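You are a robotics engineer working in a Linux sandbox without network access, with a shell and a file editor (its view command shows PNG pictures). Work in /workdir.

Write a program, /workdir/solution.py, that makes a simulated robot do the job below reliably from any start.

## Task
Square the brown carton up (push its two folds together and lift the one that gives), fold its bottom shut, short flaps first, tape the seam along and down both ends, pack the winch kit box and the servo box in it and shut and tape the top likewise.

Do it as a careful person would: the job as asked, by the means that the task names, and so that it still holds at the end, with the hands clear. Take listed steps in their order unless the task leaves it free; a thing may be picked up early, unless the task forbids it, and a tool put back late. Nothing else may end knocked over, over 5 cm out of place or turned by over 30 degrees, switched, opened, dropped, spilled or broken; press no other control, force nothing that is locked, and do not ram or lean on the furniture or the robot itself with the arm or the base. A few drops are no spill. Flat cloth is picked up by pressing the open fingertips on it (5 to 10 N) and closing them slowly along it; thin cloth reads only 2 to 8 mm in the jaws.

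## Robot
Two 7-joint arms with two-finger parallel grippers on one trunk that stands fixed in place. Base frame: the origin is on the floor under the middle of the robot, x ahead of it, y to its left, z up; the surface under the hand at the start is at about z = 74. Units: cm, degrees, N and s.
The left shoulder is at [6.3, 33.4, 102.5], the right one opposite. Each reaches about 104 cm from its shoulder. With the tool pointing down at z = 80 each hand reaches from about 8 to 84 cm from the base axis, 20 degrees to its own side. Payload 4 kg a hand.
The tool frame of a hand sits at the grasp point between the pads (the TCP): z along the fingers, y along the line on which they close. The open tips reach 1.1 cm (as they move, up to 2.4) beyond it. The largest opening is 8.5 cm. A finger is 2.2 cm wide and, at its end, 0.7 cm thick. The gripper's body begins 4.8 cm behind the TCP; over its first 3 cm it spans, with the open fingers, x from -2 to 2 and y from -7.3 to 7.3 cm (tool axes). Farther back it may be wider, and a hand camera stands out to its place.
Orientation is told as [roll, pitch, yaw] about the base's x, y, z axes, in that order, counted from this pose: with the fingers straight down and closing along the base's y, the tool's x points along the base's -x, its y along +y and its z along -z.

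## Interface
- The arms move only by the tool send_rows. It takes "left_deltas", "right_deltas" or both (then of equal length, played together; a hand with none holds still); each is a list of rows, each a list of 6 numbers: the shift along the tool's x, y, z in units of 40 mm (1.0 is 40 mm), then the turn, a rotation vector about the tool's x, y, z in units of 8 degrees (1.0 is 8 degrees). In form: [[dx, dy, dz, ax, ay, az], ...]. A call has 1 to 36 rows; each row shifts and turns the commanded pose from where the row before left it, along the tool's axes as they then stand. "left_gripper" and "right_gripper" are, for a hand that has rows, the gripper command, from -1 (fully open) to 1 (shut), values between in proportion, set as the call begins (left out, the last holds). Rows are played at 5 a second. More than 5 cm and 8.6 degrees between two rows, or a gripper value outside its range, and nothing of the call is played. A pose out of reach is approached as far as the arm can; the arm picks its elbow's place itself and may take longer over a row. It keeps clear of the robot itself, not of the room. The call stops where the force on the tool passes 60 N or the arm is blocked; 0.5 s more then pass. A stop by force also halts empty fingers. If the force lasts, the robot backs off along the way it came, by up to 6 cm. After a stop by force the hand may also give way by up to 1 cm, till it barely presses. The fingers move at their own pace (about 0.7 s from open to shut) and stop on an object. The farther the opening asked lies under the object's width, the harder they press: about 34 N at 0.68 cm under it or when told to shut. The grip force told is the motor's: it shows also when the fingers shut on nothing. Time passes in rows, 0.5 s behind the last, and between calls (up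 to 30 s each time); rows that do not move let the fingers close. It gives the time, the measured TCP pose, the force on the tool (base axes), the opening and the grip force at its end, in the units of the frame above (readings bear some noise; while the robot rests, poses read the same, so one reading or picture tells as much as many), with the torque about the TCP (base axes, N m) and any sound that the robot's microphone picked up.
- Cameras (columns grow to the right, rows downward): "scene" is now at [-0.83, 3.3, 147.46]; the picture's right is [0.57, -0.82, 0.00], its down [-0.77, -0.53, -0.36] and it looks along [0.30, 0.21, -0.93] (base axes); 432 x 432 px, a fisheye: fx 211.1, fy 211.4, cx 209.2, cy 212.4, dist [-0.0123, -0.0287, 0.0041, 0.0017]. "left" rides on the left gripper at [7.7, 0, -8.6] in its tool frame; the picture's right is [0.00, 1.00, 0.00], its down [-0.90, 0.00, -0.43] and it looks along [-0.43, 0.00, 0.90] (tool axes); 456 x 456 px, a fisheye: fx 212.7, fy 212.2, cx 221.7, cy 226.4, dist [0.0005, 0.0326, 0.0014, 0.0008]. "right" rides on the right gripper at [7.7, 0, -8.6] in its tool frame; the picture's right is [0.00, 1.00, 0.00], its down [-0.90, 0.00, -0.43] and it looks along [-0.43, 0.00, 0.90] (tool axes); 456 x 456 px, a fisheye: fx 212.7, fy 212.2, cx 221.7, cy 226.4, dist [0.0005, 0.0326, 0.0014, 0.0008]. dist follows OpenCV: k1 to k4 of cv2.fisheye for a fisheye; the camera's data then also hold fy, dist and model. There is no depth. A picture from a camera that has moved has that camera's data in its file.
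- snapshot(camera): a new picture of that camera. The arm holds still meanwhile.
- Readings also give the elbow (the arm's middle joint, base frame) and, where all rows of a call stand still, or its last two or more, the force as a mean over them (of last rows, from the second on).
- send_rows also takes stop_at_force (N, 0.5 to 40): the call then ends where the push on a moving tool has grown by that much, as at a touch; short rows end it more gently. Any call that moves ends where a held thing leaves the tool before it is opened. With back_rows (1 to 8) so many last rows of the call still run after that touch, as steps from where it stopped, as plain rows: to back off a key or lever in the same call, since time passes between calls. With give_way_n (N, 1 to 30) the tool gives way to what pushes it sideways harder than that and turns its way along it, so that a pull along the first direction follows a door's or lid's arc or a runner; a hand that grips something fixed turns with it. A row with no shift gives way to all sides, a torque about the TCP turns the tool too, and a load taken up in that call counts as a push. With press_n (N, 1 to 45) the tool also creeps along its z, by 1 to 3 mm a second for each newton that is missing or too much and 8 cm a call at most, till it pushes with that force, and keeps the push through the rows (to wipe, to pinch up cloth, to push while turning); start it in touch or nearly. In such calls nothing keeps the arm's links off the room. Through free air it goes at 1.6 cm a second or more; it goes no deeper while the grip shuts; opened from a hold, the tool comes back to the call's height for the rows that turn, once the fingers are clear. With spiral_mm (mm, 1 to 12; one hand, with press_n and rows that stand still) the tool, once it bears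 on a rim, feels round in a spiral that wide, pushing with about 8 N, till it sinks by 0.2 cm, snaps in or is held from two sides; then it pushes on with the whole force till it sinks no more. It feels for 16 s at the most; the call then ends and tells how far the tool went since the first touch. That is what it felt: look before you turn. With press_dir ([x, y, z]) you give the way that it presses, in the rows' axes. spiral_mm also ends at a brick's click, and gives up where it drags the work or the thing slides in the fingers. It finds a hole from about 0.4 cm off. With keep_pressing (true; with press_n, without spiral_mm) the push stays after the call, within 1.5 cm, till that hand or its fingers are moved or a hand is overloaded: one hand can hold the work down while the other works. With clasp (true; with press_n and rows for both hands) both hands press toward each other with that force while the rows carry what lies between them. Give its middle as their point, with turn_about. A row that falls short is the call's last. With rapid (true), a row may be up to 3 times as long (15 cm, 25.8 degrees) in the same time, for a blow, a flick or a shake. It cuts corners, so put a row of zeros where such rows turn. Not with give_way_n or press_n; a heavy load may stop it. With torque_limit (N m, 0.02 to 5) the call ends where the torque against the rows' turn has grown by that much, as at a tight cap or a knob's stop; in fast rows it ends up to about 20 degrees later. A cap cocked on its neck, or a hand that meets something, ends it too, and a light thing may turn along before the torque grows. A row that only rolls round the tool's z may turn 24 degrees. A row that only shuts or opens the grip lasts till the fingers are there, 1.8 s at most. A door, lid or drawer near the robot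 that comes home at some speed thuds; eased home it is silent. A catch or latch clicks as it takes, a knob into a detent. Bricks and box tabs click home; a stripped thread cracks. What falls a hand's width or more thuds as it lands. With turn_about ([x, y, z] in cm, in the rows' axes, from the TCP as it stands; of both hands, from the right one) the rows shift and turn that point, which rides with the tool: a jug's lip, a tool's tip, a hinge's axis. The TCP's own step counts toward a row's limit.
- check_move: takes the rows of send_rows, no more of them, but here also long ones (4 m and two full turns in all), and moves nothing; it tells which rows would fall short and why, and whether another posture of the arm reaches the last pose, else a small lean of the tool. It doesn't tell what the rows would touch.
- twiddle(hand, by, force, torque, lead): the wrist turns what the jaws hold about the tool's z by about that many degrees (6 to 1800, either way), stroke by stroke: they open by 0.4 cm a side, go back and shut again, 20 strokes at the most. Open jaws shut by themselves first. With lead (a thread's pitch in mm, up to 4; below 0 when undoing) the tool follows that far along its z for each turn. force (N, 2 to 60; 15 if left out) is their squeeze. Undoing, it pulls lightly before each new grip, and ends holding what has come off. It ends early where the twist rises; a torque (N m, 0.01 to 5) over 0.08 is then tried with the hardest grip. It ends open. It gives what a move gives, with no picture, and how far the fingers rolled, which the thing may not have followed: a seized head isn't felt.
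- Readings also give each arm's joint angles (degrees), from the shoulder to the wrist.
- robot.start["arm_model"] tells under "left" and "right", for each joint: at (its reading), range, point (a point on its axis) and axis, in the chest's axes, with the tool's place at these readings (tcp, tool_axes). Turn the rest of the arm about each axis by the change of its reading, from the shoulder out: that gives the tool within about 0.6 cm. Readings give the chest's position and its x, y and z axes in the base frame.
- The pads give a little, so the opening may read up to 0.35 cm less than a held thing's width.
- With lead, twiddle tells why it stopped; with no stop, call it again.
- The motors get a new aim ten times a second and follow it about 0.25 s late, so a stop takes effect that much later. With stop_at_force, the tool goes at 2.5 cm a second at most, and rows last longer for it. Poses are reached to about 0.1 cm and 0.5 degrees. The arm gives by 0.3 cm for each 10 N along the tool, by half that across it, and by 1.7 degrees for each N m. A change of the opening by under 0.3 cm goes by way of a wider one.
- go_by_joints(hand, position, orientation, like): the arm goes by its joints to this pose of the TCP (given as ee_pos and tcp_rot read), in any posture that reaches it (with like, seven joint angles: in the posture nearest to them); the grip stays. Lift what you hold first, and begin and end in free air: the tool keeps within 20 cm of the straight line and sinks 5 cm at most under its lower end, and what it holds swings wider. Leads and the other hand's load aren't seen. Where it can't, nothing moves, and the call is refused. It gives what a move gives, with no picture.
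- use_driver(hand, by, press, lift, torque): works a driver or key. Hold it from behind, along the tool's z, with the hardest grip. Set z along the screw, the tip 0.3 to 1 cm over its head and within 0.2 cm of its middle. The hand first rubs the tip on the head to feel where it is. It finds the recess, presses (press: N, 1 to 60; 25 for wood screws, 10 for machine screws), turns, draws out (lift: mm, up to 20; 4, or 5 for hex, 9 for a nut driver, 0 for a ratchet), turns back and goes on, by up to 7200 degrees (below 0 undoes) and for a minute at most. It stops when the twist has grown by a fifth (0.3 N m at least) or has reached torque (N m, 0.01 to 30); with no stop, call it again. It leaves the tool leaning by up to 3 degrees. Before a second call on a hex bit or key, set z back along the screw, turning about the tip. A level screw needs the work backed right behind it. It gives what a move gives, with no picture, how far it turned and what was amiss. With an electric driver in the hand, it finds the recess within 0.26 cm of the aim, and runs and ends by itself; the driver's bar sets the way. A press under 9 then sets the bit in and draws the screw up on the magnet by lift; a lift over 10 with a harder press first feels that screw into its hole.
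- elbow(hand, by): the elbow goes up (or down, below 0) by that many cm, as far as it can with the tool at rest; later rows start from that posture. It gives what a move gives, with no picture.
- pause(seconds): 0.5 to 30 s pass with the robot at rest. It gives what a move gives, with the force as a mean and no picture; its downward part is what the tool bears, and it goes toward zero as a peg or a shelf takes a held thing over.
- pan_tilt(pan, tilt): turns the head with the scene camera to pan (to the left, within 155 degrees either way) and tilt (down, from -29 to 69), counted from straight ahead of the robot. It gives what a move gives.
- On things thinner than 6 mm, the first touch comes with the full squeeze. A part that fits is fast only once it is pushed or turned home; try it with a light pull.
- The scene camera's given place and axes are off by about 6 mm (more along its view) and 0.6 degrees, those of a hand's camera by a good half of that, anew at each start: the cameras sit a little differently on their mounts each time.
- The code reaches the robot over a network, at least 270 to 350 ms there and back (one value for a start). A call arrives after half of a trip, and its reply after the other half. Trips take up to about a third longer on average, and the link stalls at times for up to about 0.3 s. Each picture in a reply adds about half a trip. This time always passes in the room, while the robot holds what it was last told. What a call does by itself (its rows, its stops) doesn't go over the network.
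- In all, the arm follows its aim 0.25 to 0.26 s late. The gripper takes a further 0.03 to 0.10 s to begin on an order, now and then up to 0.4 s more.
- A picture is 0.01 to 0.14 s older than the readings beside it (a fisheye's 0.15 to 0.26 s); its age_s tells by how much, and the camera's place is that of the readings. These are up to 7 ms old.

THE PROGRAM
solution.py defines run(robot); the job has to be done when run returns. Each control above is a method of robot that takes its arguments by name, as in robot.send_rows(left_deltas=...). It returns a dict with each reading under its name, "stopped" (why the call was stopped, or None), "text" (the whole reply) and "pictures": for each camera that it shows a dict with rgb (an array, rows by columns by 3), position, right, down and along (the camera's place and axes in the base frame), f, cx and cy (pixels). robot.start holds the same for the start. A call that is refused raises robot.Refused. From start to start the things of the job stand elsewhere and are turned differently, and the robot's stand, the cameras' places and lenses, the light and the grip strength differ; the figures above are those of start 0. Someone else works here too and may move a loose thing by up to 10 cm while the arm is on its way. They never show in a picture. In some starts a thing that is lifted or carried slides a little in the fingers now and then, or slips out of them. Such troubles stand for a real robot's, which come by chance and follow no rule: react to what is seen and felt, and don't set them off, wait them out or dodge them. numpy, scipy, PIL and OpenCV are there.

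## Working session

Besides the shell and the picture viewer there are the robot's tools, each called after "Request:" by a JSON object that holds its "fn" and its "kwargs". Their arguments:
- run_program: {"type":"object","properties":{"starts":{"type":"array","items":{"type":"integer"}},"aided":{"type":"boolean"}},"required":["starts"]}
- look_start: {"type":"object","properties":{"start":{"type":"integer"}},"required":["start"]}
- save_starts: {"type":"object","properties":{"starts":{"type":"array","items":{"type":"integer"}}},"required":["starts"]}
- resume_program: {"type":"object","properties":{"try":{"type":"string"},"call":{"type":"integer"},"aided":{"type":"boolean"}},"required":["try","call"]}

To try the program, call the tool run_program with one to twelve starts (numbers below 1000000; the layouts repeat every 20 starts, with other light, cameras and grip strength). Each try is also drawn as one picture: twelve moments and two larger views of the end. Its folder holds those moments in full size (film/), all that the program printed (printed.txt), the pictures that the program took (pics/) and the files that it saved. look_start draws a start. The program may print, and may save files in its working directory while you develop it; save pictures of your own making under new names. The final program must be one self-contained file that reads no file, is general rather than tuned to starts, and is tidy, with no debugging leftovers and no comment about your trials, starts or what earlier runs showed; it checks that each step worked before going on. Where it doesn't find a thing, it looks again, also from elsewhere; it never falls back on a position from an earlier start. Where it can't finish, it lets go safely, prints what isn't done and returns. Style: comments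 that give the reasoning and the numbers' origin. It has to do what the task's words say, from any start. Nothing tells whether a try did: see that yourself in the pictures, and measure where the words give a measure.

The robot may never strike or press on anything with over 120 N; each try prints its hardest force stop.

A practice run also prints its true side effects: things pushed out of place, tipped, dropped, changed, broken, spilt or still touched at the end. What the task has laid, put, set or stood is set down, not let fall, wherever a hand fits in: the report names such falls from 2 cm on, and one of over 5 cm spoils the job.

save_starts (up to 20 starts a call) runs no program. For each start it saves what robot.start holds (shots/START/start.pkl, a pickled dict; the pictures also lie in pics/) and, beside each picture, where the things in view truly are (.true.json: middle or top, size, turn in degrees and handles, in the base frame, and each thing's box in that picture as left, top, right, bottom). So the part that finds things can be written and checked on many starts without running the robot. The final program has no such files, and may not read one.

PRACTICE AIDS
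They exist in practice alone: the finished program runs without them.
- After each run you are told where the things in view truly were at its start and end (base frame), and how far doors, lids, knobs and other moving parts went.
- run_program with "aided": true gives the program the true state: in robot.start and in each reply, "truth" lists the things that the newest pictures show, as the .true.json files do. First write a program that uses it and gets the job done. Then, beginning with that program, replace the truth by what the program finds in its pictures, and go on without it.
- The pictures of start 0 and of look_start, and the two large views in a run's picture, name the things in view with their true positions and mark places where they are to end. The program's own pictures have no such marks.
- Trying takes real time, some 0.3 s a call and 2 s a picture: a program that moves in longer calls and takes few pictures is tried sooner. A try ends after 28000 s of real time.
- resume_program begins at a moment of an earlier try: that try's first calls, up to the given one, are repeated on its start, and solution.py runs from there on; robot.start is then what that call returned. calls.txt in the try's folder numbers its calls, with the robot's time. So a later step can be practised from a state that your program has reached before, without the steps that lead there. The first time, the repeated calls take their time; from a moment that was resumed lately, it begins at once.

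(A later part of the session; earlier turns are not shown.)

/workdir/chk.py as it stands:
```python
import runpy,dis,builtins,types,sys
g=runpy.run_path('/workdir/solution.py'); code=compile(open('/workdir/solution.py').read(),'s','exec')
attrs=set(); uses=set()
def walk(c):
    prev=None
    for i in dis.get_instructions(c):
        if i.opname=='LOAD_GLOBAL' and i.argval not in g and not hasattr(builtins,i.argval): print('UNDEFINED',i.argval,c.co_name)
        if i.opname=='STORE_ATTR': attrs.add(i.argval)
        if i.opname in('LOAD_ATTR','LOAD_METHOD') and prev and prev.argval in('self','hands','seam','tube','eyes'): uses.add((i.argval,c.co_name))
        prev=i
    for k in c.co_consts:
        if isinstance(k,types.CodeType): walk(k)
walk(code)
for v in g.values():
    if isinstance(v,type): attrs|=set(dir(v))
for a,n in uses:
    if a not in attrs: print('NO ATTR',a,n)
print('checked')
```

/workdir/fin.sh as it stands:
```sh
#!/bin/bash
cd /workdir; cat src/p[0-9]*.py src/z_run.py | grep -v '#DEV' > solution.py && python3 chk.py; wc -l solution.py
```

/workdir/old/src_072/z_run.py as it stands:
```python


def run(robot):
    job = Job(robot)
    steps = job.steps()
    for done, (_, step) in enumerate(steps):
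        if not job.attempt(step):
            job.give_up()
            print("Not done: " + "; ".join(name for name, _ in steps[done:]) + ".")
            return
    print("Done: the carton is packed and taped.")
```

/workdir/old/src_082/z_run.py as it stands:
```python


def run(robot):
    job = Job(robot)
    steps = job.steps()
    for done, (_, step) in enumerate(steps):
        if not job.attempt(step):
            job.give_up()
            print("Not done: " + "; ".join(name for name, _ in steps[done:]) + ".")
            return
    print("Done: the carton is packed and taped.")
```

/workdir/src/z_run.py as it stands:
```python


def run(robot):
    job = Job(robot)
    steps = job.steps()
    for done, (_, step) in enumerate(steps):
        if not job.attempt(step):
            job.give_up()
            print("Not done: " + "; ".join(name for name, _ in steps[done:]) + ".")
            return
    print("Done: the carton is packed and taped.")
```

View /workdir/tmp/a.png

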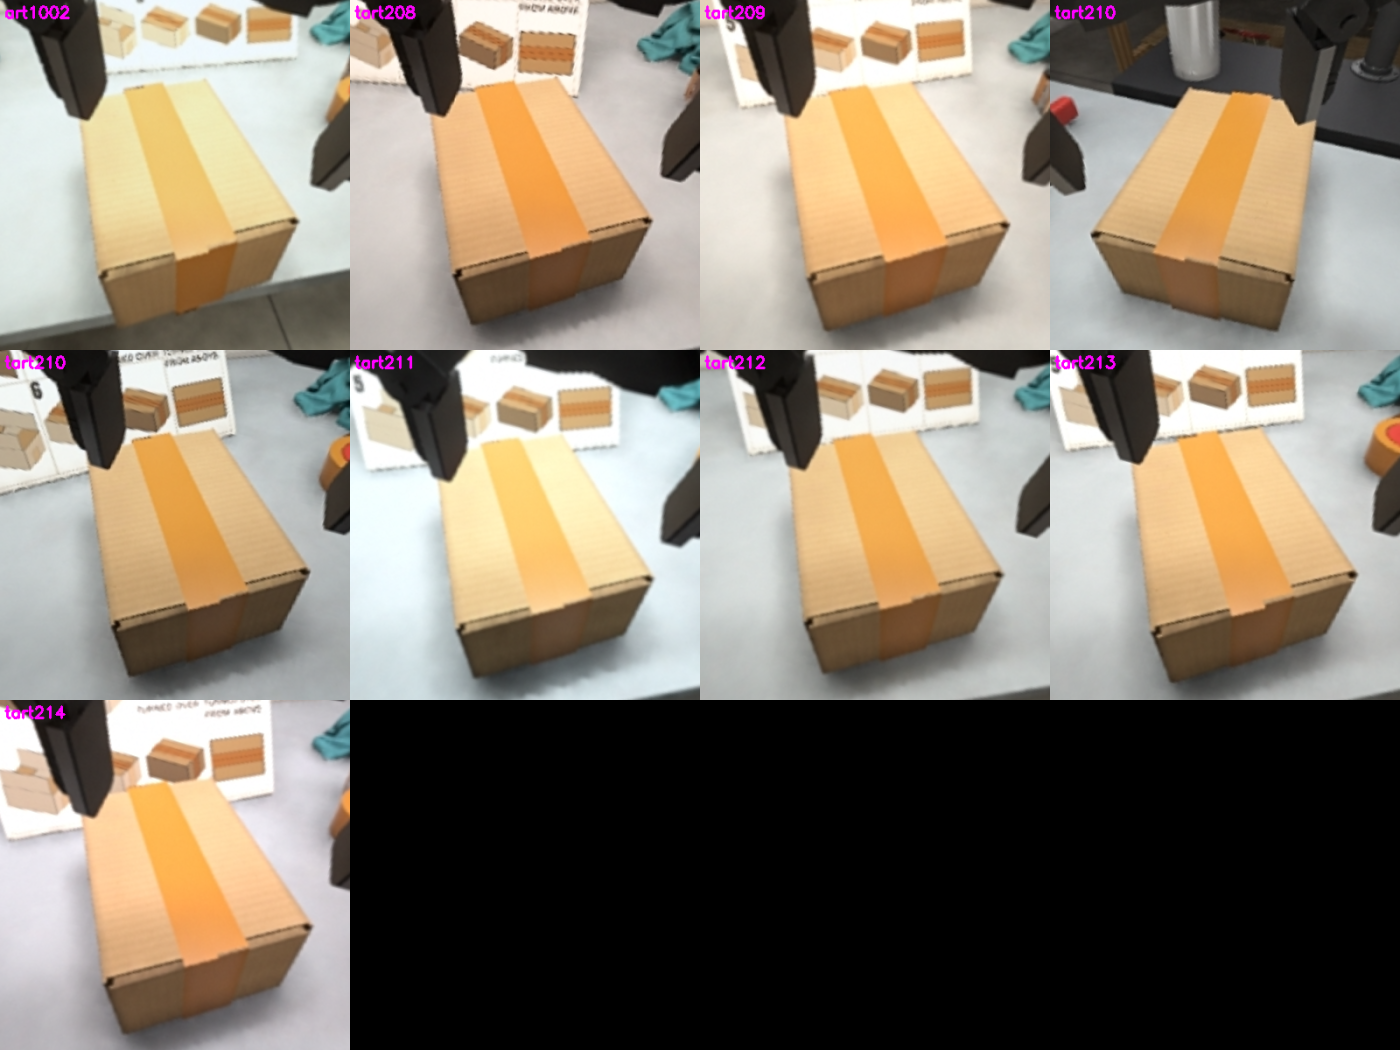

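```bash
cd /workdir && ./fin.sh; awk 'length>100' solution.py; grep -n -i "trial\|start [0-9]\|DEV\|truth\|open(" solution.py; python3 -m pyflakes solution.py 2>/dev/null; cp solution.py old/solution_083.py
```

```text
checked
1961 solution.py
```

Request:
{"fn": "run_program", "kwargs": {"starts": [1015,1016,1017,1018,1019,1020,1021,1022,1023,1024,1025,1027], "aided": false}}

```text
start 1015: the program ran to its end; ended at 901 s after 415 calls; force stops 0; side effects: none; picture: runs/083_start1015/film.png
truly, at the start (base frame, cm): brown carton middle [47.6, -24.5, 74.2], turned -81.0 degrees; winch kit box middle [32.4, -7.8, 76.2], turned 12.0 degrees; brown carton inside top [43.2, -25.2, 81.8], turned -81.0 degrees; servo box middle [48.7, -4.5, 75.8], turned 142.0 degrees; red tape gun middle [45.6, -65.6, 76.9], turned 5.0 degrees; brown carton back wall middle [50.0, -39.3, 75.1], turned to 178.0 degrees (shut 90.0, open 0.0); brown carton back bottom flap middle [41.2, -40.7, 75.1], turned to 0.0 degrees (shut 90.0, open 0.0); brown carton back top flap middle [58.8, -37.9, 75.1], turned to 0.0 degrees (shut 90.0, open 0.0); brown carton left top flap middle [55.5, -19.7, 74.8], turned to 0.0 degrees (shut 90.0, open 0.0); teal club t-shirt middle [75.1, 13.2, 77.8]; brown carton left wall middle [47.1, -21.0, 74.8], turned to 2.0 degrees (shut 90.0, open 0.0); carton leaflet middle [73.7, -33.7, 87.3], turned -87.0 degrees; brown carton front top flap middle [56.4, -23.1, 74.2], turned to 0.0 degrees (shut 90.0, open 0.0); teal club t-shirt middle [75.4, -75.6, 77.5]; brown carton left bottom flap middle [38.7, -22.4, 74.8], turned to 0.0 degrees (shut 90.0, open 0.0); brown carton front bottom flap middle [38.9, -25.9, 74.2],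 turned to 0.0 degrees (shut 90.0, open 0.0)
truly, at the end (base frame, cm): brown carton middle [42.5, -21.9, 79.2], turned -175.0 degrees; brown carton front top flap middle [42.1, -18.1, 84.3], turned to 90.2 degrees (shut 90.0, open 0.0); brown carton back top flap middle [40.9, -10.5, 84.3], turned to 90.3 degrees (shut 90.0, open 0.0); brown carton back wall middle [40.5, -6.7, 79.2], turned to 91.9 degrees (shut 90.0, open 0.0); brown carton left top flap middle [48.9, -13.7, 83.7], turned to 92.9 degrees (shut 90.0, open 0.0); brown carton right top flap middle [34.2, -14.9, 83.8], turned to 91.0 degrees (shut 90.0, open 0.0); brown carton left wall middle [52.6, -13.2, 79.2], turned to 88.1 degrees (shut 90.0, open 0.0); carton leaflet middle [73.7, -33.7, 87.3], turned -87.0 degrees; brown carton right wall middle [30.4, -15.3, 79.2], turned to 88.1 degrees (shut 90.0, open 0.0); red tape gun middle [45.7, -65.5, 76.9], turned 6.0 degrees; teal club t-shirt middle [75.1, 13.2, 77.8]
truly, parts that move: brown carton back wall turns from 90 (shut) to 0 (open) degrees: 178 at the start, 45 to 178 on the way, 91.9 at the end; brown carton back bottom flap turns from 90 (shut) to 0 (open) degrees: 0 at the start, 0 to 90.5 on the way, 90.1 at the end; brown carton back top flap turns from 90 (shut) to 0 (open) degrees: 0 at the start, -7.5 to 90.4 on the way, 90.3 at the end; brown carton left top flap turns from 90 (shut) to 0 (open) degrees: 0 at the start, 0 to 170.3 on the way, 92.9 at the end; brown carton left wall turns from 90 (shut) to 0 (open) degrees: 2 at the start, 2 to 135 on the way, 88.1 at the end; brown carton front top flap turns from 90 (shut) to 0 (open) degrees: 0 at the start, -7.1 to 90.4 on the way, 90.2 at the end; brown carton left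 bottom flap turns from 90 (shut) to 0 (open) degrees: 0 at the start, 0 to 168 on the way, 89.7 at the end; brown carton front bottom flap turns from 90 (shut) to 0 (open) degrees: 0 at the start, -0.1 to 90.4 on the way, 90 at the end
Done: the carton is packed and taped.

start 1016: the program ran to its end; ended at 954 s after 429 calls; force stops 0; side effects: none; picture: runs/083_start1016/film.png
truly, at the start (base frame, cm): brown carton middle [49.2, -21.7, 74.2], turned -79.0 degrees; winch kit box middle [43.6, 2.1, 76.2], turned -170.0 degrees; brown carton inside top [44.8, -22.6, 81.8], turned -79.0 degrees; servo box middle [61.0, 5.8, 75.8], turned -33.0 degrees; brown carton back wall middle [52.2, -36.4, 75.1], turned to 178.0 degrees (shut 90.0, open 0.0); brown carton back bottom flap middle [43.4, -38.1, 75.1], turned to 0.0 degrees (shut 90.0, open 0.0); brown carton back top flap middle [60.9, -34.6, 75.1], turned to 0.0 degrees (shut 90.0, open 0.0); brown carton front bottom flap middle [40.5, -23.4, 74.2], turned to 0.0 degrees (shut 90.0, open 0.0); brown carton left wall middle [48.5, -18.2, 74.8], turned to 2.0 degrees (shut 90.0, open 0.0); brown carton front top flap middle [57.9, -19.9, 74.2], turned to 0.0 degrees (shut 90.0, open 0.0); red tape gun middle [47.3, -55.2, 76.9], turned -1.0 degrees; brown carton left bottom flap middle [40.2, -19.9, 74.8], turned to 0.0 degrees (shut 90.0, open 0.0); brown carton left top flap middle [56.8, -16.6, 74.8], turned to 0.0 degrees (shut 90.0, open 0.0); carton leaflet middle [80.3, -29.5, 87.3], turned -101.0 degrees
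truly, at the end (base frame, cm): brown carton middle [46.7, -21.6, 79.2], turned -174.0 degrees; brown carton back top flap middle [45.1, -10.2, 84.3], turned to 90.4 degrees (shut 90.0, open 0.0); brown carton front top flap middle [46.3, -17.8, 84.3], turned to 90.4 degrees (shut 90.0, open 0.0); brown carton back wall middle [44.7, -6.4, 79.2], turned to 91.7 degrees (shut 90.0, open 0.0); brown carton right top flap middle [38.3, -14.7, 83.8], turned to 92.2 degrees (shut 90.0, open 0.0); brown carton left top flap middle [53.0, -13.3, 83.7], turned to 92.9 degrees (shut 90.0, open 0.0); red tape gun middle [47.4, -55.2, 76.9], turned -1.0 degrees; brown carton right wall middle [34.6, -15.2, 79.2], turned to 88.3 degrees (shut 90.0, open 0.0); brown carton left wall middle [56.8, -12.8, 79.2], turned to 88.3 degrees (shut 90.0, open 0.0); carton leaflet middle [80.3, -29.5, 87.3], turned -101.0 degrees
truly, parts that move: brown carton back wall turns from 90 (shut) to 0 (open) degrees: 178 at the start, 45 to 178 on the way, 91.7 at the end; brown carton back bottom flap turns from 90 (shut) to 0 (open) degrees: 0 at the start, 0 to 90.4 on the way, 90.1 at the end; brown carton back top flap turns from 90 (shut) to 0 (open) degrees: 0 at the start, -7 to 90.4 on the way, 90.4 at the end; brown carton front bottom flap turns from 90 (shut) to 0 (open) degrees: 0 at the start, 0 to 90.4 on the way, 90 at the end; brown carton left wall turns from 90 (shut) to 0 (open) degrees: 2 at the start, 2 to 135 on the way, 88.3 at the end; brown carton front top flap turns from 90 (shut) to 0 (open) degrees: 0 at the start, -7 to 90.5 on the way, 90.4 at the end; brown carton left bottom flap turns from 90 (shut) to 0 (open) degrees: 0 at the start, 0 to 172 on the way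, 92.1 at the end; brown carton left top flap turns from 90 (shut) to 0 (open) degrees: 0 at the start, 0 to 170 on the way, 92.9 at the end
Trouble: the load slipped out of the hand.
Done: the carton is packed and taped.

start 1017: the program ran to its end; ended at 854 s after 389 calls; force stops 0; side effects: none; picture: runs/083_start1017/film.png
truly, at the start (base frame, cm): brown carton middle [47.3, -1.3, 74.2], turned -87.0 degrees; winch kit box middle [42.7, 25.1, 76.2], turned -82.0 degrees; brown carton inside top [42.8, -1.6, 81.8], turned -87.0 degrees; servo box middle [55.1, 17.3, 75.8], turned 2.0 degrees; brown carton back top flap middle [57.1, -15.7, 75.1], turned to 0.0 degrees (shut 90.0, open 0.0); brown carton back wall middle [48.2, -16.3, 75.1], turned to 178.0 degrees (shut 90.0, open 0.0); brown carton front top flap middle [56.1, -0.8, 74.2], turned to 0.0 degrees (shut 90.0, open 0.0); brown carton back bottom flap middle [39.3, -16.8, 75.1], turned to 0.0 degrees (shut 90.0, open 0.0); brown carton left top flap middle [55.5, 2.7, 74.8], turned to 0.0 degrees (shut 90.0, open 0.0); carton leaflet middle [77.7, -10.1, 87.3], turned -99.0 degrees; brown carton left wall middle [47.1, 2.2, 74.8], turned to 2.0 degrees (shut 90.0, open 0.0); brown carton front bottom flap middle [38.4, -1.9, 74.2], turned to 0.0 degrees (shut 90.0, open 0.0); brown carton left bottom flap middle [38.6, 1.7, 74.8], turned to 0.0 degrees (shut 90.0, open 0.0); teal club t-shirt middle [80.1, 33.1, 77.8]; red tape gun middle [53.7, -43.4, 76.9], turned 4.0 degrees
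truly, at the end (base frame, cm): brown carton middle [46.3, -21.6, 79.2], turned -175.0 degrees; brown carton front top flap middle [46.0, -17.8, 84.3], turned to 90.3 degrees (shut 90.0, open 0.0); brown carton back top flap middle [44.8, -10.2, 84.3], turned to 90.4 degrees (shut 90.0, open 0.0); brown carton back wall middle [44.4, -6.4, 79.2], turned to 91.8 degrees (shut 90.0, open 0.0); red tape gun middle [53.7, -43.3, 76.9], turned 4.0 degrees; brown carton right top flap middle [38.0, -14.6, 83.8], turned to 91.9 degrees (shut 90.0, open 0.0); brown carton left top flap middle [52.7, -13.4, 83.7], turned to 93.3 degrees (shut 90.0, open 0.0); brown carton right wall middle [34.2, -15.1, 79.2], turned to 88.2 degrees (shut 90.0, open 0.0); brown carton left wall middle [56.5, -12.9, 79.2], turned to 88.2 degrees (shut 90.0, open 0.0)
truly, parts that move: brown carton back top flap turns from 90 (shut) to 0 (open) degrees: 0 at the start, -6.9 to 90.4 on the way, 90.4 at the end; brown carton back wall turns from 90 (shut) to 0 (open) degrees: 178 at the start, 45 to 178 on the way, 91.8 at the end; brown carton front top flap turns from 90 (shut) to 0 (open) degrees: 0 at the start, -6.9 to 90.4 on the way, 90.3 at the end; brown carton back bottom flap turns from 90 (shut) to 0 (open) degrees: 0 at the start, 0 to 90.5 on the way, 90.2 at the end; brown carton left top flap turns from 90 (shut) to 0 (open) degrees: 0 at the start, 0 to 170.9 on the way, 93.3 at the end; brown carton left wall turns from 90 (shut) to 0 (open) degrees: 2 at the start, 2 to 135 on the way, 88.2 at the end; brown carton front bottom flap turns from 90 (shut) to 0 (open) degrees: 0 at the start, 0 to 90.4 on the way, 90.1 at the end; brown carton left bottom flap turns from 90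 (shut) to 0 (open) degrees: 0 at the start, 0 to 170 on the way, 89.7 at the end
Trouble: the load slipped out of the hand.
Done: the carton is packed and taped.

start 1018: the program ran to its end; ended at 901 s after 398 calls; force stops 0; side effects: none; picture: runs/083_start1018/film.png
truly, at the start (base frame, cm): brown carton middle [38.5, -9.9, 74.2], turned -95.0 degrees; winch kit box middle [45.1, 20.5, 76.2], turned -33.0 degrees; brown carton inside top [34.1, -9.5, 81.8], turned -95.0 degrees; servo box middle [42.9, 7.8, 75.8], turned -40.0 degrees; brown carton back top flap middle [46.1, -25.6, 75.1], turned to 0.0 degrees (shut 90.0, open 0.0); brown carton back wall middle [37.2, -24.8, 75.1], turned to 178.0 degrees (shut 90.0, open 0.0); carton leaflet middle [69.9, -16.6, 87.3], turned -74.0 degrees; brown carton front top flap middle [47.4, -10.6, 74.2], turned to 0.0 degrees (shut 90.0, open 0.0); brown carton left top flap middle [47.3, -7.1, 74.8], turned to 0.0 degrees (shut 90.0, open 0.0); brown carton back bottom flap middle [28.4, -24.0, 75.1], turned to 0.0 degrees (shut 90.0, open 0.0); brown carton left wall middle [38.8, -6.4, 74.8], turned to 2.0 degrees (shut 90.0, open 0.0); brown carton front bottom flap middle [29.7, -9.1, 74.2], turned to 0.0 degrees (shut 90.0, open 0.0); brown carton left bottom flap middle [30.4, -5.6, 74.8], turned to 0.0 degrees (shut 90.0, open 0.0); red tape gun middle [42.8, -56.1, 76.9], turned 13.0 degrees; teal club t-shirt middle [70.1, 23.1, 77.8]
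truly, at the end (base frame, cm): brown carton middle [39.9, -21.8, 79.2], turned -174.0 degrees; brown carton front top flap middle [39.5, -18.0, 84.3], turned to 90.3 degrees (shut 90.0, open 0.0); brown carton back top flap middle [38.0, -10.4, 84.3], turned to 90.4 degrees (shut 90.0, open 0.0); brown carton back wall middle [37.6, -6.6, 79.2], turned to 92.4 degrees (shut 90.0, open 0.0); brown carton left top flap middle [46.1, -13.6, 83.7], turned to 93.7 degrees (shut 90.0, open 0.0); brown carton right top flap middle [31.4, -14.9, 83.8], turned to 92.4 degrees (shut 90.0, open 0.0); red tape gun middle [42.7, -55.9, 76.9], turned 13.0 degrees; brown carton left wall middle [49.9, -13.0, 79.2], turned to 87.6 degrees (shut 90.0, open 0.0); brown carton right wall middle [27.6, -15.5, 79.2], turned to 87.6 degrees (shut 90.0, open 0.0); carton leaflet middle [69.9, -16.6, 87.3], turned -74.0 degrees; teal club t-shirt middle [70.1, 23.1, 77.8]
truly, parts that move: brown carton back top flap turns from 90 (shut) to 0 (open) degrees: 0 at the start, -8 to 90.4 on the way, 90.4 at the end; brown carton back wall turns from 90 (shut) to 0 (open) degrees: 178 at the start, 45 to 178 on the way, 92.4 at the end; brown carton front top flap turns from 90 (shut) to 0 (open) degrees: 0 at the start, -7.5 to 90.4 on the way, 90.3 at the end; brown carton left top flap turns from 90 (shut) to 0 (open) degrees: 0 at the start, 0 to 171 on the way, 93.7 at the end; brown carton back bottom flap turns from 90 (shut) to 0 (open) degrees: 0 at the start, 0 to 90.4 on the way, 90.1 at the end; brown carton left wall turns from 90 (shut) to 0 (open) degrees: 2 at the start, 2 to 135 on the way, 87.6 at the end; brown carton front bottom flap turns from 90 (shut) to 0 (open) degrees: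 0 at the start, 0 to 90.4 on the way, 90 at the end; brown carton left bottom flap turns from 90 (shut) to 0 (open) degrees: 0 at the start, 0 to 172 on the way, 91.3 at the end
Trouble: the winch kit box has been moved.
Done: the carton is packed and taped.

start 1019: the program ran to its end; ended at 992 s after 454 calls; force stops 0; side effects: none; picture: runs/083_start1019/film.png
truly, at the start (base frame, cm): brown carton middle [53.6, -9.3, 74.2], turned -101.0 degrees; winch kit box middle [56.6, 8.5, 76.2], turned -167.0 degrees; brown carton inside top [49.2, -8.5, 81.8], turned -101.0 degrees; servo box middle [48.2, 18.2, 75.8], turned -152.0 degrees; brown carton back bottom flap middle [42.0, -22.3, 75.1], turned to 0.0 degrees (shut 90.0, open 0.0); brown carton back wall middle [50.7, -24.0, 75.1], turned to 178.0 degrees (shut 90.0, open 0.0); brown carton front bottom flap middle [44.9, -7.6, 74.2], turned to 0.0 degrees (shut 90.0, open 0.0); brown carton left bottom flap middle [45.9, -4.3, 74.8], turned to 0.0 degrees (shut 90.0, open 0.0); brown carton left wall middle [54.3, -5.9, 74.8], turned to 2.0 degrees (shut 90.0, open 0.0); brown carton back top flap middle [59.4, -25.8, 75.1], turned to 0.0 degrees (shut 90.0, open 0.0); brown carton front top flap middle [62.3, -11.1, 74.2], turned to 0.0 degrees (shut 90.0, open 0.0); brown carton left top flap middle [62.6, -7.5, 74.8], turned to 0.0 degrees (shut 90.0, open 0.0); teal club t-shirt middle [85.1, 23.1, 77.8]
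truly, at the end (base frame, cm): brown carton middle [46.3, -21.9, 79.2], turned -175.0 degrees; brown carton front top flap middle [46.0, -18.1, 84.3], turned to 90.3 degrees (shut 90.0, open 0.0); brown carton back top flap middle [45.2, -10.4, 84.3], turned to 90.4 degrees (shut 90.0, open 0.0); brown carton back wall middle [44.9, -6.6, 79.2], turned to 90.5 degrees (shut 90.0, open 0.0); brown carton right top flap middle [38.2, -14.8, 83.8], turned to 92.4 degrees (shut 90.0, open 0.0); brown carton left top flap middle [52.9, -13.6, 83.8], turned to 91.7 degrees (shut 90.0, open 0.0); red tape gun middle [57.8, -50.5, 76.9], turned -1.0 degrees; brown carton right wall middle [34.4, -15.2, 79.2], turned to 89.5 degrees (shut 90.0, open 0.0); brown carton left wall middle [56.7, -13.2, 79.2], turned to 89.5 degrees (shut 90.0, open 0.0)
truly, parts that move: brown carton back bottom flap turns from 90 (shut) to 0 (open) degrees: 0 at the start, 0 to 90.6 on the way, 90.2 at the end; brown carton back wall turns from 90 (shut) to 0 (open) degrees: 178 at the start, 45 to 178 on the way, 90.5 at the end; brown carton front bottom flap turns from 90 (shut) to 0 (open) degrees: 0 at the start, -1.7 to 90.5 on the way, 90.1 at the end; brown carton left bottom flap turns from 90 (shut) to 0 (open) degrees: 0 at the start, 0 to 168.3 on the way, 89.7 at the end; brown carton left wall turns from 90 (shut) to 0 (open) degrees: 2 at the start, 2 to 135 on the way, 89.5 at the end; brown carton back top flap turns from 90 (shut) to 0 (open) degrees: 0 at the start, -7.6 to 90.5 on the way, 90.4 at the end; brown carton front top flap turns from 90 (shut) to 0 (open) degrees: 0 at the start, -7.5 to 90.4 on the way, 90.3 at the end; brown carton left top flap turns from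 90 (shut) to 0 (open) degrees: 0 at the start, 0 to 168.8 on the way, 91.7 at the end
Trouble: the roller has left its way.
Done: the carton is packed and taped.

start 1020: the program ran to its end; ended at 856 s after 366 calls; force stops 0; side effects: none; picture: runs/083_start1020/film.png
truly, at the start (base frame, cm): winch kit box middle [68.0, 20.4, 76.2], turned -49.0 degrees; brown carton inside top [54.0, 1.8, 81.8], turned -113.0 degrees; servo box middle [49.6, 26.9, 75.8], turned -49.0 degrees; brown carton back wall middle [52.3, -13.7, 75.1], turned to 178.0 degrees (shut 90.0, open 0.0); brown carton back top flap middle [60.4, -17.2, 75.1], turned to 0.0 degrees (shut 90.0, open 0.0); brown carton back bottom flap middle [44.1, -10.3, 75.1], turned to 0.0 degrees (shut 90.0, open 0.0); brown carton front top flap middle [66.3, -3.4, 74.2], turned to 0.0 degrees (shut 90.0, open 0.0); brown carton front bottom flap middle [49.9, 3.5, 74.2], turned to 0.0 degrees (shut 90.0, open 0.0); brown carton left wall middle [59.5, 3.3, 74.8], turned to 2.0 degrees (shut 90.0, open 0.0); red tape gun middle [54.3, -36.1, 76.9], turned -14.0 degrees; brown carton left top flap middle [67.3, 0.0, 74.8], turned to 0.0 degrees (shut 90.0, open 0.0); brown carton left bottom flap middle [51.7, 6.6, 74.8], turned to 0.0 degrees (shut 90.0, open 0.0); carton leaflet middle [88.0, -19.4, 87.3], turned -88.0 degrees
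truly, at the end (base frame, cm): brown carton middle [46.2, -19.7, 79.2], turned -175.0 degrees; brown carton back top flap middle [44.8, -8.2, 84.3], turned to 90.4 degrees (shut 90.0, open 0.0); brown carton front top flap middle [45.9, -15.9, 84.3], turned to 90.3 degrees (shut 90.0, open 0.0); brown carton back wall middle [44.5, -4.4, 79.2], turned to 92.0 degrees (shut 90.0, open 0.0); red tape gun middle [54.3, -36.0, 76.9], turned -14.0 degrees; brown carton left top flap middle [52.7, -11.5, 83.8], turned to 92.3 degrees (shut 90.0, open 0.0); brown carton right top flap middle [38.0, -12.5, 83.7], turned to 93.6 degrees (shut 90.0, open 0.0); brown carton right wall middle [34.2, -12.9, 79.2], turned to 88.0 degrees (shut 90.0, open 0.0); brown carton left wall middle [56.5, -11.1, 79.2], turned to 88.0 degrees (shut 90.0, open 0.0)
truly, parts that move: brown carton back wall turns from 90 (shut) to 0 (open) degrees: 178 at the start, 45 to 178 on the way, 92 at the end; brown carton back top flap turns from 90 (shut) to 0 (open) degrees: 0 at the start, -7.1 to 90.4 on the way, 90.4 at the end; brown carton back bottom flap turns from 90 (shut) to 0 (open) degrees: 0 at the start, 0 to 90.5 on the way, 90.2 at the end; brown carton front top flap turns from 90 (shut) to 0 (open) degrees: 0 at the start, -7.1 to 90.4 on the way, 90.3 at the end; brown carton front bottom flap turns from 90 (shut) to 0 (open) degrees: 0 at the start, 0 to 90.4 on the way, 90 at the end; brown carton left wall turns from 90 (shut) to 0 (open) degrees: 2 at the start, 2 to 135 on the way, 88 at the end; brown carton left top flap turns from 90 (shut) to 0 (open) degrees: 0 at the start, 0 to 167.4 on the way, 92.3 at the end; brown carton left bottom flap turns from 90 (shut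) to 0 (open) degrees: 0 at the start, 0 to 166.9 on the way, 89.7 at the end
Done: the carton is packed and taped.

start 1021: the program ran to its end; ended at 813 s after 361 calls; force stops 0; side effects: none; picture: runs/083_start1021/film.png
truly, at the start (base frame, cm): winch kit box middle [38.6, 22.6, 76.2], turned 123.0 degrees; brown carton inside top [43.3, 3.3, 81.8], turned -105.0 degrees; servo box middle [59.7, 21.8, 75.8], turned 121.0 degrees; brown carton back wall middle [43.6, -12.4, 75.1], turned to 178.0 degrees (shut 90.0, open 0.0); brown carton back top flap middle [52.2, -14.7, 75.1], turned to 0.0 degrees (shut 90.0, open 0.0); brown carton back bottom flap middle [35.1, -10.0, 75.1], turned to 0.0 degrees (shut 90.0, open 0.0); brown carton left wall middle [48.6, 5.5, 74.8], turned to 2.0 degrees (shut 90.0, open 0.0); brown carton front top flap middle [56.2, -0.3, 74.2], turned to 0.0 degrees (shut 90.0, open 0.0); brown carton front bottom flap middle [39.1, 4.4, 74.2], turned to 0.0 degrees (shut 90.0, open 0.0); brown carton left top flap middle [56.7, 3.2, 74.8], turned to 0.0 degrees (shut 90.0, open 0.0); brown carton left bottom flap middle [40.4, 7.7, 74.8], turned to 0.0 degrees (shut 90.0, open 0.0); carton leaflet middle [79.4, -15.1, 87.3], turned -93.0 degrees; red tape gun middle [48.9, -43.5, 76.9], turned 23.0 degrees
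truly, at the end (base frame, cm): brown carton middle [46.5, -21.3, 79.2], turned -175.0 degrees; brown carton back top flap middle [45.1, -9.9, 84.3], turned to 90.4 degrees (shut 90.0, open 0.0); brown carton front top flap middle [46.2, -17.5, 84.3], turned to 90.3 degrees (shut 90.0, open 0.0); red tape gun middle [48.8, -43.4, 76.9], turned 23.0 degrees; brown carton back wall middle [44.8, -6.1, 79.2], turned to 91.7 degrees (shut 90.0, open 0.0); brown carton left top flap middle [53.0, -13.2, 83.7], turned to 92.9 degrees (shut 90.0, open 0.0); brown carton right top flap middle [38.3, -14.2, 83.7], turned to 92.8 degrees (shut 90.0, open 0.0); brown carton left wall middle [56.8, -12.8, 79.2], turned to 88.3 degrees (shut 90.0, open 0.0); brown carton right wall middle [34.5, -14.6, 79.2], turned to 88.3 degrees (shut 90.0, open 0.0)
truly, parts that move: brown carton back wall turns from 90 (shut) to 0 (open) degrees: 178 at the start, 45 to 178 on the way, 91.7 at the end; brown carton back top flap turns from 90 (shut) to 0 (open) degrees: 0 at the start, -6.9 to 90.4 on the way, 90.4 at the end; brown carton back bottom flap turns from 90 (shut) to 0 (open) degrees: 0 at the start, 0 to 90.4 on the way, 90.1 at the end; brown carton left wall turns from 90 (shut) to 0 (open) degrees: 2 at the start, 2 to 135 on the way, 88.3 at the end; brown carton front top flap turns from 90 (shut) to 0 (open) degrees: 0 at the start, -7 to 90.4 on the way, 90.3 at the end; brown carton front bottom flap turns from 90 (shut) to 0 (open) degrees: 0 at the start, 0 to 90.4 on the way, 90 at the end; brown carton left top flap turns from 90 (shut) to 0 (open) degrees: 0 at the start, 0 to 171.1 on the way, 92.9 at the end; brown carton left bottom flap turns from 90 (shut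) to 0 (open) degrees: 0 at the start, 0 to 169.4 on the way, 89.7 at the end
Done: the carton is packed and taped.

start 1022: the program ran to its end; ended at 813 s after 369 calls; force stops 0; side effects: none; picture: runs/083_start1022/film.png
truly, at the start (base frame, cm): winch kit box middle [59.0, 20.4, 76.2], turned 9.0 degrees; brown carton inside top [45.3, -8.1, 81.8], turned -98.0 degrees; servo box middle [64.3, 9.2, 75.8], turned -25.0 degrees; brown carton back bottom flap middle [38.9, -22.4, 75.1], turned to 0.0 degrees (shut 90.0, open 0.0); brown carton back wall middle [47.7, -23.6, 75.1], turned to 178.0 degrees (shut 90.0, open 0.0); brown carton front bottom flap middle [40.9, -7.6, 74.2], turned to 0.0 degrees (shut 90.0, open 0.0); brown carton left bottom flap middle [41.8, -4.1, 74.8], turned to 0.0 degrees (shut 90.0, open 0.0); brown carton left wall middle [50.2, -5.3, 74.8], turned to 2.0 degrees (shut 90.0, open 0.0); brown carton back top flap middle [56.6, -24.8, 75.1], turned to 0.0 degrees (shut 90.0, open 0.0); brown carton front top flap middle [58.5, -9.9, 74.2], turned to 0.0 degrees (shut 90.0, open 0.0); brown carton left top flap middle [58.6, -6.4, 74.8], turned to 0.0 degrees (shut 90.0, open 0.0)
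truly, at the end (base frame, cm): brown carton middle [46.5, -22.0, 79.2], turned -174.0 degrees; brown carton front top flap middle [46.1, -18.2, 84.3], turned to 90.3 degrees (shut 90.0, open 0.0); brown carton back top flap middle [45.1, -10.6, 84.3], turned to 90.4 degrees (shut 90.0, open 0.0); brown carton back wall middle [44.6, -6.8, 79.2], turned to 90.9 degrees (shut 90.0, open 0.0); brown carton right top flap middle [38.3, -15.2, 83.8], turned to 91.5 degrees (shut 90.0, open 0.0); red tape gun middle [53.0, -48.3, 76.9], turned 10.0 degrees; brown carton left top flap middle [52.9, -13.6, 83.8], turned to 92.4 degrees (shut 90.0, open 0.0); brown carton right wall middle [34.5, -15.6, 79.2], turned to 89.1 degrees (shut 90.0, open 0.0); brown carton left wall middle [56.7, -13.2, 79.2], turned to 89.1 degrees (shut 90.0, open 0.0)
truly, parts that move: brown carton back bottom flap turns from 90 (shut) to 0 (open) degrees: 0 at the start, 0 to 90.4 on the way, 90.1 at the end; brown carton back wall turns from 90 (shut) to 0 (open) degrees: 178 at the start, 45 to 178 on the way, 90.9 at the end; brown carton front bottom flap turns from 90 (shut) to 0 (open) degrees: 0 at the start, -0.1 to 90.4 on the way, 90 at the end; brown carton left bottom flap turns from 90 (shut) to 0 (open) degrees: 0 at the start, 0 to 172 on the way, 90.2 at the end; brown carton left wall turns from 90 (shut) to 0 (open) degrees: 2 at the start, 2 to 135 on the way, 89.1 at the end; brown carton back top flap turns from 90 (shut) to 0 (open) degrees: 0 at the start, -7.6 to 90.4 on the way, 90.4 at the end; brown carton front top flap turns from 90 (shut) to 0 (open) degrees: 0 at the start, -7.6 to 90.4 on the way, 90.3 at the end; brown carton left top flap turns from 90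 (shut) to 0 (open) degrees: 0 at the start, 0 to 170.2 on the way, 92.4 at the end
Done: the carton is packed and taped.

start 1023: the program ran to its end; ended at 891 s after 412 calls; force stops 0; side effects: none; picture: runs/083_start1023/film.png
truly, at the start (base frame, cm): brown carton middle [50.9, -20.9, 74.2], turned -94.0 degrees; winch kit box middle [44.1, 13.5, 76.2], turned 13.0 degrees; brown carton inside top [46.4, -20.5, 81.8], turned -94.0 degrees; servo box middle [63.0, 11.5, 75.8], turned -165.0 degrees; brown carton back wall middle [49.7, -35.8, 75.1], turned to 178.0 degrees (shut 90.0, open 0.0); brown carton back top flap middle [58.6, -36.5, 75.1], turned to 0.0 degrees (shut 90.0, open 0.0); brown carton back bottom flap middle [40.8, -35.1, 75.1], turned to 0.0 degrees (shut 90.0, open 0.0); brown carton front top flap middle [59.7, -21.6, 74.2], turned to 0.0 degrees (shut 90.0, open 0.0); brown carton left wall middle [51.1, -17.4, 74.8], turned to 2.0 degrees (shut 90.0, open 0.0); brown carton left top flap middle [59.6, -18.0, 74.8], turned to 0.0 degrees (shut 90.0, open 0.0); brown carton front bottom flap middle [42.0, -20.2, 74.2], turned to 0.0 degrees (shut 90.0, open 0.0); red tape gun middle [54.0, -55.6, 76.9], turned 20.0 degrees; brown carton left bottom flap middle [42.7, -16.7, 74.8], turned to 0.0 degrees (shut 90.0, open 0.0); carton leaflet middle [88.2, -30.7, 87.3], turned -105.0 degrees; teal club t-shirt middle [85.1, 18.2, 77.8]
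truly, at the end (base frame, cm): brown carton middle [46.5, -21.4, 79.2], turned -175.0 degrees; brown carton back top flap middle [45.3, -9.9, 84.3], turned to 90.3 degrees (shut 90.0, open 0.0); brown carton front top flap middle [46.2, -17.6, 84.3], turned to 90.0 degrees (shut 90.0, open 0.0); brown carton back wall middle [45.0, -6.1, 79.2], turned to 91.2 degrees (shut 90.0, open 0.0); brown carton left top flap middle [53.1, -13.2, 83.8], turned to 91.7 degrees (shut 90.0, open 0.0); brown carton right top flap middle [38.4, -14.3, 83.8], turned to 91.0 degrees (shut 90.0, open 0.0); red tape gun middle [54.3, -55.7, 76.9], turned 20.0 degrees; brown carton right wall middle [34.6, -14.7, 79.2], turned to 88.8 degrees (shut 90.0, open 0.0); brown carton left wall middle [56.9, -12.9, 79.2], turned to 88.8 degrees (shut 90.0, open 0.0)
truly, parts that move: brown carton back wall turns from 90 (shut) to 0 (open) degrees: 178 at the start, 45 to 178 on the way, 91.2 at the end; brown carton back top flap turns from 90 (shut) to 0 (open) degrees: 0 at the start, -7.5 to 90.4 on the way, 90.3 at the end; brown carton back bottom flap turns from 90 (shut) to 0 (open) degrees: 0 at the start, 0 to 90.4 on the way, 90.1 at the end; brown carton front top flap turns from 90 (shut) to 0 (open) degrees: 0 at the start, -7.3 to 90.2 on the way, 90 at the end; brown carton left wall turns from 90 (shut) to 0 (open) degrees: 2 at the start, 2 to 135 on the way, 88.8 at the end; brown carton left top flap turns from 90 (shut) to 0 (open) degrees: 0 at the start, 0 to 169.5 on the way, 91.7 at the end; brown carton front bottom flap turns from 90 (shut) to 0 (open) degrees: 0 at the start, -0.1 to 90.4 on the way, 90 at the end; brown carton left bottom flap turns from 90 (shut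) to 0 (open) degrees: 0 at the start, 0 to 169.8 on the way, 89.7 at the end
Trouble: the load slipped out of the hand.
Done: the carton is packed and taped.

start 1024: the program ran to its end; ended at 851 s after 380 calls; force stops 0; side effects: none; picture: runs/083_start1024/film.png
truly, at the start (base frame, cm): brown carton middle [39.5, -11.0, 74.2], turned -90.0 degrees; winch kit box middle [34.7, 18.0, 76.2], turned -5.0 degrees; brown carton inside top [35.0, -11.0, 81.8], turned -90.0 degrees; servo box middle [46.9, 9.5, 75.8], turned -21.0 degrees; carton leaflet middle [67.5, -18.5, 87.3], turned -90.0 degrees; brown carton back top flap middle [48.4, -26.0, 75.1], turned to 0.0 degrees (shut 90.0, open 0.0); brown carton back wall middle [39.5, -26.0, 75.1], turned to 178.0 degrees (shut 90.0, open 0.0); brown carton front top flap middle [48.4, -11.0, 74.2], turned to 0.0 degrees (shut 90.0, open 0.0); brown carton back bottom flap middle [30.6, -26.0, 75.1], turned to 0.0 degrees (shut 90.0, open 0.0); brown carton left top flap middle [48.0, -7.5, 74.8], turned to 0.0 degrees (shut 90.0, open 0.0); brown carton left wall middle [39.5, -7.5, 74.8], turned to 2.0 degrees (shut 90.0, open 0.0); brown carton front bottom flap middle [30.6, -11.0, 74.2], turned to 0.0 degrees (shut 90.0, open 0.0); teal club t-shirt middle [70.1, 23.2, 77.8]; red tape gun middle [40.5, -51.5, 76.9], turned 0.0 degrees; brown carton left bottom flap middle [31.0, -7.5, 74.8], turned to 0.0 degrees (shut 90.0, open 0.0)
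truly, at the end (base frame, cm): brown carton middle [39.4, -21.9, 79.2], turned -174.0 degrees; brown carton front top flap middle [39.0, -18.2, 84.3], turned to 90.2 degrees (shut 90.0, open 0.0); brown carton back top flap middle [37.8, -10.5, 84.3], turned to 90.4 degrees (shut 90.0, open 0.0); brown carton back wall middle [37.4, -6.7, 79.2], turned to 91.6 degrees (shut 90.0, open 0.0); red tape gun middle [40.5, -51.5, 76.9], turned 0.0 degrees; brown carton left top flap middle [45.7, -13.6, 83.7], turned to 93.5 degrees (shut 90.0, open 0.0); brown carton right top flap middle [31.0, -15.0, 83.8], turned to 92.0 degrees (shut 90.0, open 0.0); brown carton left wall middle [49.5, -13.1, 79.2], turned to 88.4 degrees (shut 90.0, open 0.0); brown carton right wall middle [27.3, -15.5, 79.2], turned to 88.4 degrees (shut 90.0, open 0.0); carton leaflet middle [67.8, -18.4, 87.3], turned -89.0 degrees; teal club t-shirt middle [70.1, 23.2, 77.8]
truly, parts that move: brown carton back top flap turns from 90 (shut) to 0 (open) degrees: 0 at the start, -7.4 to 90.4 on the way, 90.4 at the end; brown carton back wall turns from 90 (shut) to 0 (open) degrees: 178 at the start, 45 to 178 on the way, 91.6 at the end; brown carton front top flap turns from 90 (shut) to 0 (open) degrees: 0 at the start, -7.8 to 90.4 on the way, 90.2 at the end; brown carton back bottom flap turns from 90 (shut) to 0 (open) degrees: 0 at the start, 0 to 90.3 on the way, 90.1 at the end; brown carton left top flap turns from 90 (shut) to 0 (open) degrees: 0 at the start, 0 to 171.8 on the way, 93.5 at the end; brown carton left wall turns from 90 (shut) to 0 (open) degrees: 2 at the start, 2 to 135 on the way, 88.4 at the end; brown carton front bottom flap turns from 90 (shut) to 0 (open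) degrees: 0 at the start, -0.2 to 90.4 on the way, 90 at the end; brown carton left bottom flap turns from 90 (shut) to 0 (open) degrees: 0 at the start, 0 to 172 on the way, 92.2 at the end
Done: the carton is packed and taped.

start 1025: the program ran to its end; ended at 818 s after 393 calls; force stops 0; side effects: none; picture: runs/083_start1025/film.png
truly, at the start (base frame, cm): brown carton middle [44.7, 0.0, 74.2], turned -77.0 degrees; winch kit box middle [33.9, 19.9, 76.2], turned 39.0 degrees; brown carton inside top [40.3, -1.0, 81.8], turned -77.0 degrees; servo box middle [47.8, 33.0, 75.8], turned -143.0 degrees; brown carton back top flap middle [56.8, -12.6, 75.1], turned to 0.0 degrees (shut 90.0, open 0.0); brown carton back wall middle [48.1, -14.6, 75.1], turned to 178.0 degrees (shut 90.0, open 0.0); brown carton back bottom flap middle [39.5, -16.7, 75.1], turned to 0.0 degrees (shut 90.0, open 0.0); brown carton front top flap middle [53.3, 2.0, 74.2], turned to 0.0 degrees (shut 90.0, open 0.0); carton leaflet middle [77.2, -11.8, 87.3], turned -83.0 degrees; brown carton left top flap middle [52.1, 5.3, 74.8], turned to 0.0 degrees (shut 90.0, open 0.0); teal club t-shirt middle [75.1, 33.1, 77.8]; brown carton left wall middle [43.9, 3.4, 74.8], turned to 2.0 degrees (shut 90.0, open 0.0); brown carton front bottom flap middle [36.0, -2.1, 74.2], turned to 0.0 degrees (shut 90.0, open 0.0); red tape gun middle [43.3, -35.1, 76.9], turned 14.0 degrees; brown carton left bottom flap middle [35.6, 1.4, 74.8], turned to 0.0 degrees (shut 90.0, open 0.0)
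truly, at the end (base frame, cm): brown carton middle [43.1, -19.5, 79.2], turned -174.0 degrees; brown carton front top flap middle [42.7, -15.7, 84.3], turned to 90.4 degrees (shut 90.0, open 0.0); red tape gun middle [43.8, -35.0, 76.9], turned 14.0 degrees; brown carton back top flap middle [41.5, -8.0, 84.3], turned to 90.4 degrees (shut 90.0, open 0.0); brown carton back wall middle [41.1, -4.2, 79.2], turned to 91.5 degrees (shut 90.0, open 0.0); brown carton left top flap middle [49.4, -11.2, 83.7], turned to 92.6 degrees (shut 90.0, open 0.0); brown carton right top flap middle [34.8, -12.5, 83.8], turned to 91.7 degrees (shut 90.0, open 0.0); brown carton left wall middle [53.2, -10.7, 79.2], turned to 88.5 degrees (shut 90.0, open 0.0); brown carton right wall middle [31.0, -13.0, 79.2], turned to 88.5 degrees (shut 90.0, open 0.0)
truly, parts that move: brown carton back top flap turns from 90 (shut) to 0 (open) degrees: 0 at the start, -6.6 to 90.4 on the way, 90.4 at the end; brown carton back wall turns from 90 (shut) to 0 (open) degrees: 178 at the start, 45 to 178 on the way, 91.5 at the end; brown carton back bottom flap turns from 90 (shut) to 0 (open) degrees: 0 at the start, 0 to 90.3 on the way, 90 at the end; brown carton front top flap turns from 90 (shut) to 0 (open) degrees: 0 at the start, -6.7 to 90.4 on the way, 90.4 at the end; brown carton left top flap turns from 90 (shut) to 0 (open) degrees: 0 at the start, 0 to 170.5 on the way, 92.6 at the end; brown carton left wall turns from 90 (shut) to 0 (open) degrees: 2 at the start, 2 to 135 on the way, 88.5 at the end; brown carton front bottom flap turns from 90 (shut) to 0 (open) degrees: 0 at the start, -0.7 to 90.3 on the way, 90 at the end; brown carton left bottom flap turns from 90 (shut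) to 0 (open) degrees: 0 at the start, 0 to 165.5 on the way, 89.7 at the end
Trouble: a finger met the winch kit box.
Done: the carton is packed and taped.

start 1027: the program ran to its end; ended at 1028 s after 477 calls; force stops 0; side effects: none; picture: runs/083_start1027/film.png
truly, at the start (base frame, cm): winch kit box middle [44.0, 14.3, 76.2], turned 142.0 degrees; brown carton inside top [41.8, -5.5, 81.8], turned -103.0 degrees; servo box middle [59.4, 15.9, 75.8], turned 103.0 degrees; brown carton back wall middle [42.7, -21.1, 75.1], turned to 178.0 degrees (shut 90.0, open 0.0); brown carton back bottom flap middle [34.1, -19.0, 75.1], turned to 0.0 degrees (shut 90.0, open 0.0); brown carton back top flap middle [51.4, -23.1, 75.1], turned to 0.0 degrees (shut 90.0, open 0.0); brown carton left wall middle [47.0, -3.1, 74.8], turned to 2.0 degrees (shut 90.0, open 0.0); brown carton front bottom flap middle [37.5, -4.4, 74.2], turned to 0.0 degrees (shut 90.0, open 0.0); brown carton left bottom flap middle [38.7, -1.1, 74.8], turned to 0.0 degrees (shut 90.0, open 0.0); brown carton front top flap middle [54.8, -8.5, 74.2], turned to 0.0 degrees (shut 90.0, open 0.0); brown carton left top flap middle [55.2, -5.0, 74.8], turned to 0.0 degrees (shut 90.0, open 0.0)
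truly, at the end (base frame, cm): brown carton middle [46.3, -21.4, 79.2], turned -174.0 degrees; brown carton back top flap middle [44.7, -10.0, 84.3], turned to 90.4 degrees (shut 90.0, open 0.0); brown carton front top flap middle [45.9, -17.6, 84.3], turned to 90.2 degrees (shut 90.0, open 0.0); brown carton back wall middle [44.3, -6.2, 79.2], turned to 92.1 degrees (shut 90.0, open 0.0); brown carton right top flap middle [38.0, -14.4, 83.7], turned to 92.6 degrees (shut 90.0, open 0.0); red tape gun middle [49.0, -51.3, 76.9], turned 7.0 degrees; brown carton left top flap middle [52.6, -13.2, 83.8], turned to 91.5 degrees (shut 90.0, open 0.0); brown carton right wall middle [34.2, -14.9, 79.2], turned to 87.9 degrees (shut 90.0, open 0.0); brown carton left wall middle [56.4, -12.7, 79.2], turned to 87.9 degrees (shut 90.0, open 0.0)
truly, parts that move: brown carton back wall turns from 90 (shut) to 0 (open) degrees: 178 at the start, 45 to 178 on the way, 92.1 at the end; brown carton back bottom flap turns from 90 (shut) to 0 (open) degrees: 0 at the start, 0 to 90.3 on the way, 90.1 at the end; brown carton back top flap turns from 90 (shut) to 0 (open) degrees: 0 at the start, -6.8 to 90.4 on the way, 90.4 at the end; brown carton left wall turns from 90 (shut) to 0 (open) degrees: 2 at the start, 2 to 135 on the way, 87.9 at the end; brown carton front bottom flap turns from 90 (shut) to 0 (open) degrees: 0 at the start, -0.2 to 90.3 on the way, 90 at the end; brown carton left bottom flap turns from 90 (shut) to 0 (open) degrees: 0 at the start, 0 to 166.2 on the way, 89.7 at the end; brown carton front top flap turns from 90 (shut) to 0 (open) degrees: 0 at the start, -7.7 to 90.4 on the way, 90.2 at the end; brown carton left top flap turns from 90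 (shut) to 0 (open) degrees: 0 at the start, 0 to 167.4 on the way, 91.5 at the end
Trouble: the carton sprang back to 74 degrees.
Trouble: the load slipped out of the hand.
Trouble: the winch kit box is not seen.
Trouble: the load slipped out of the hand.
Done: the carton is packed and taped.
```

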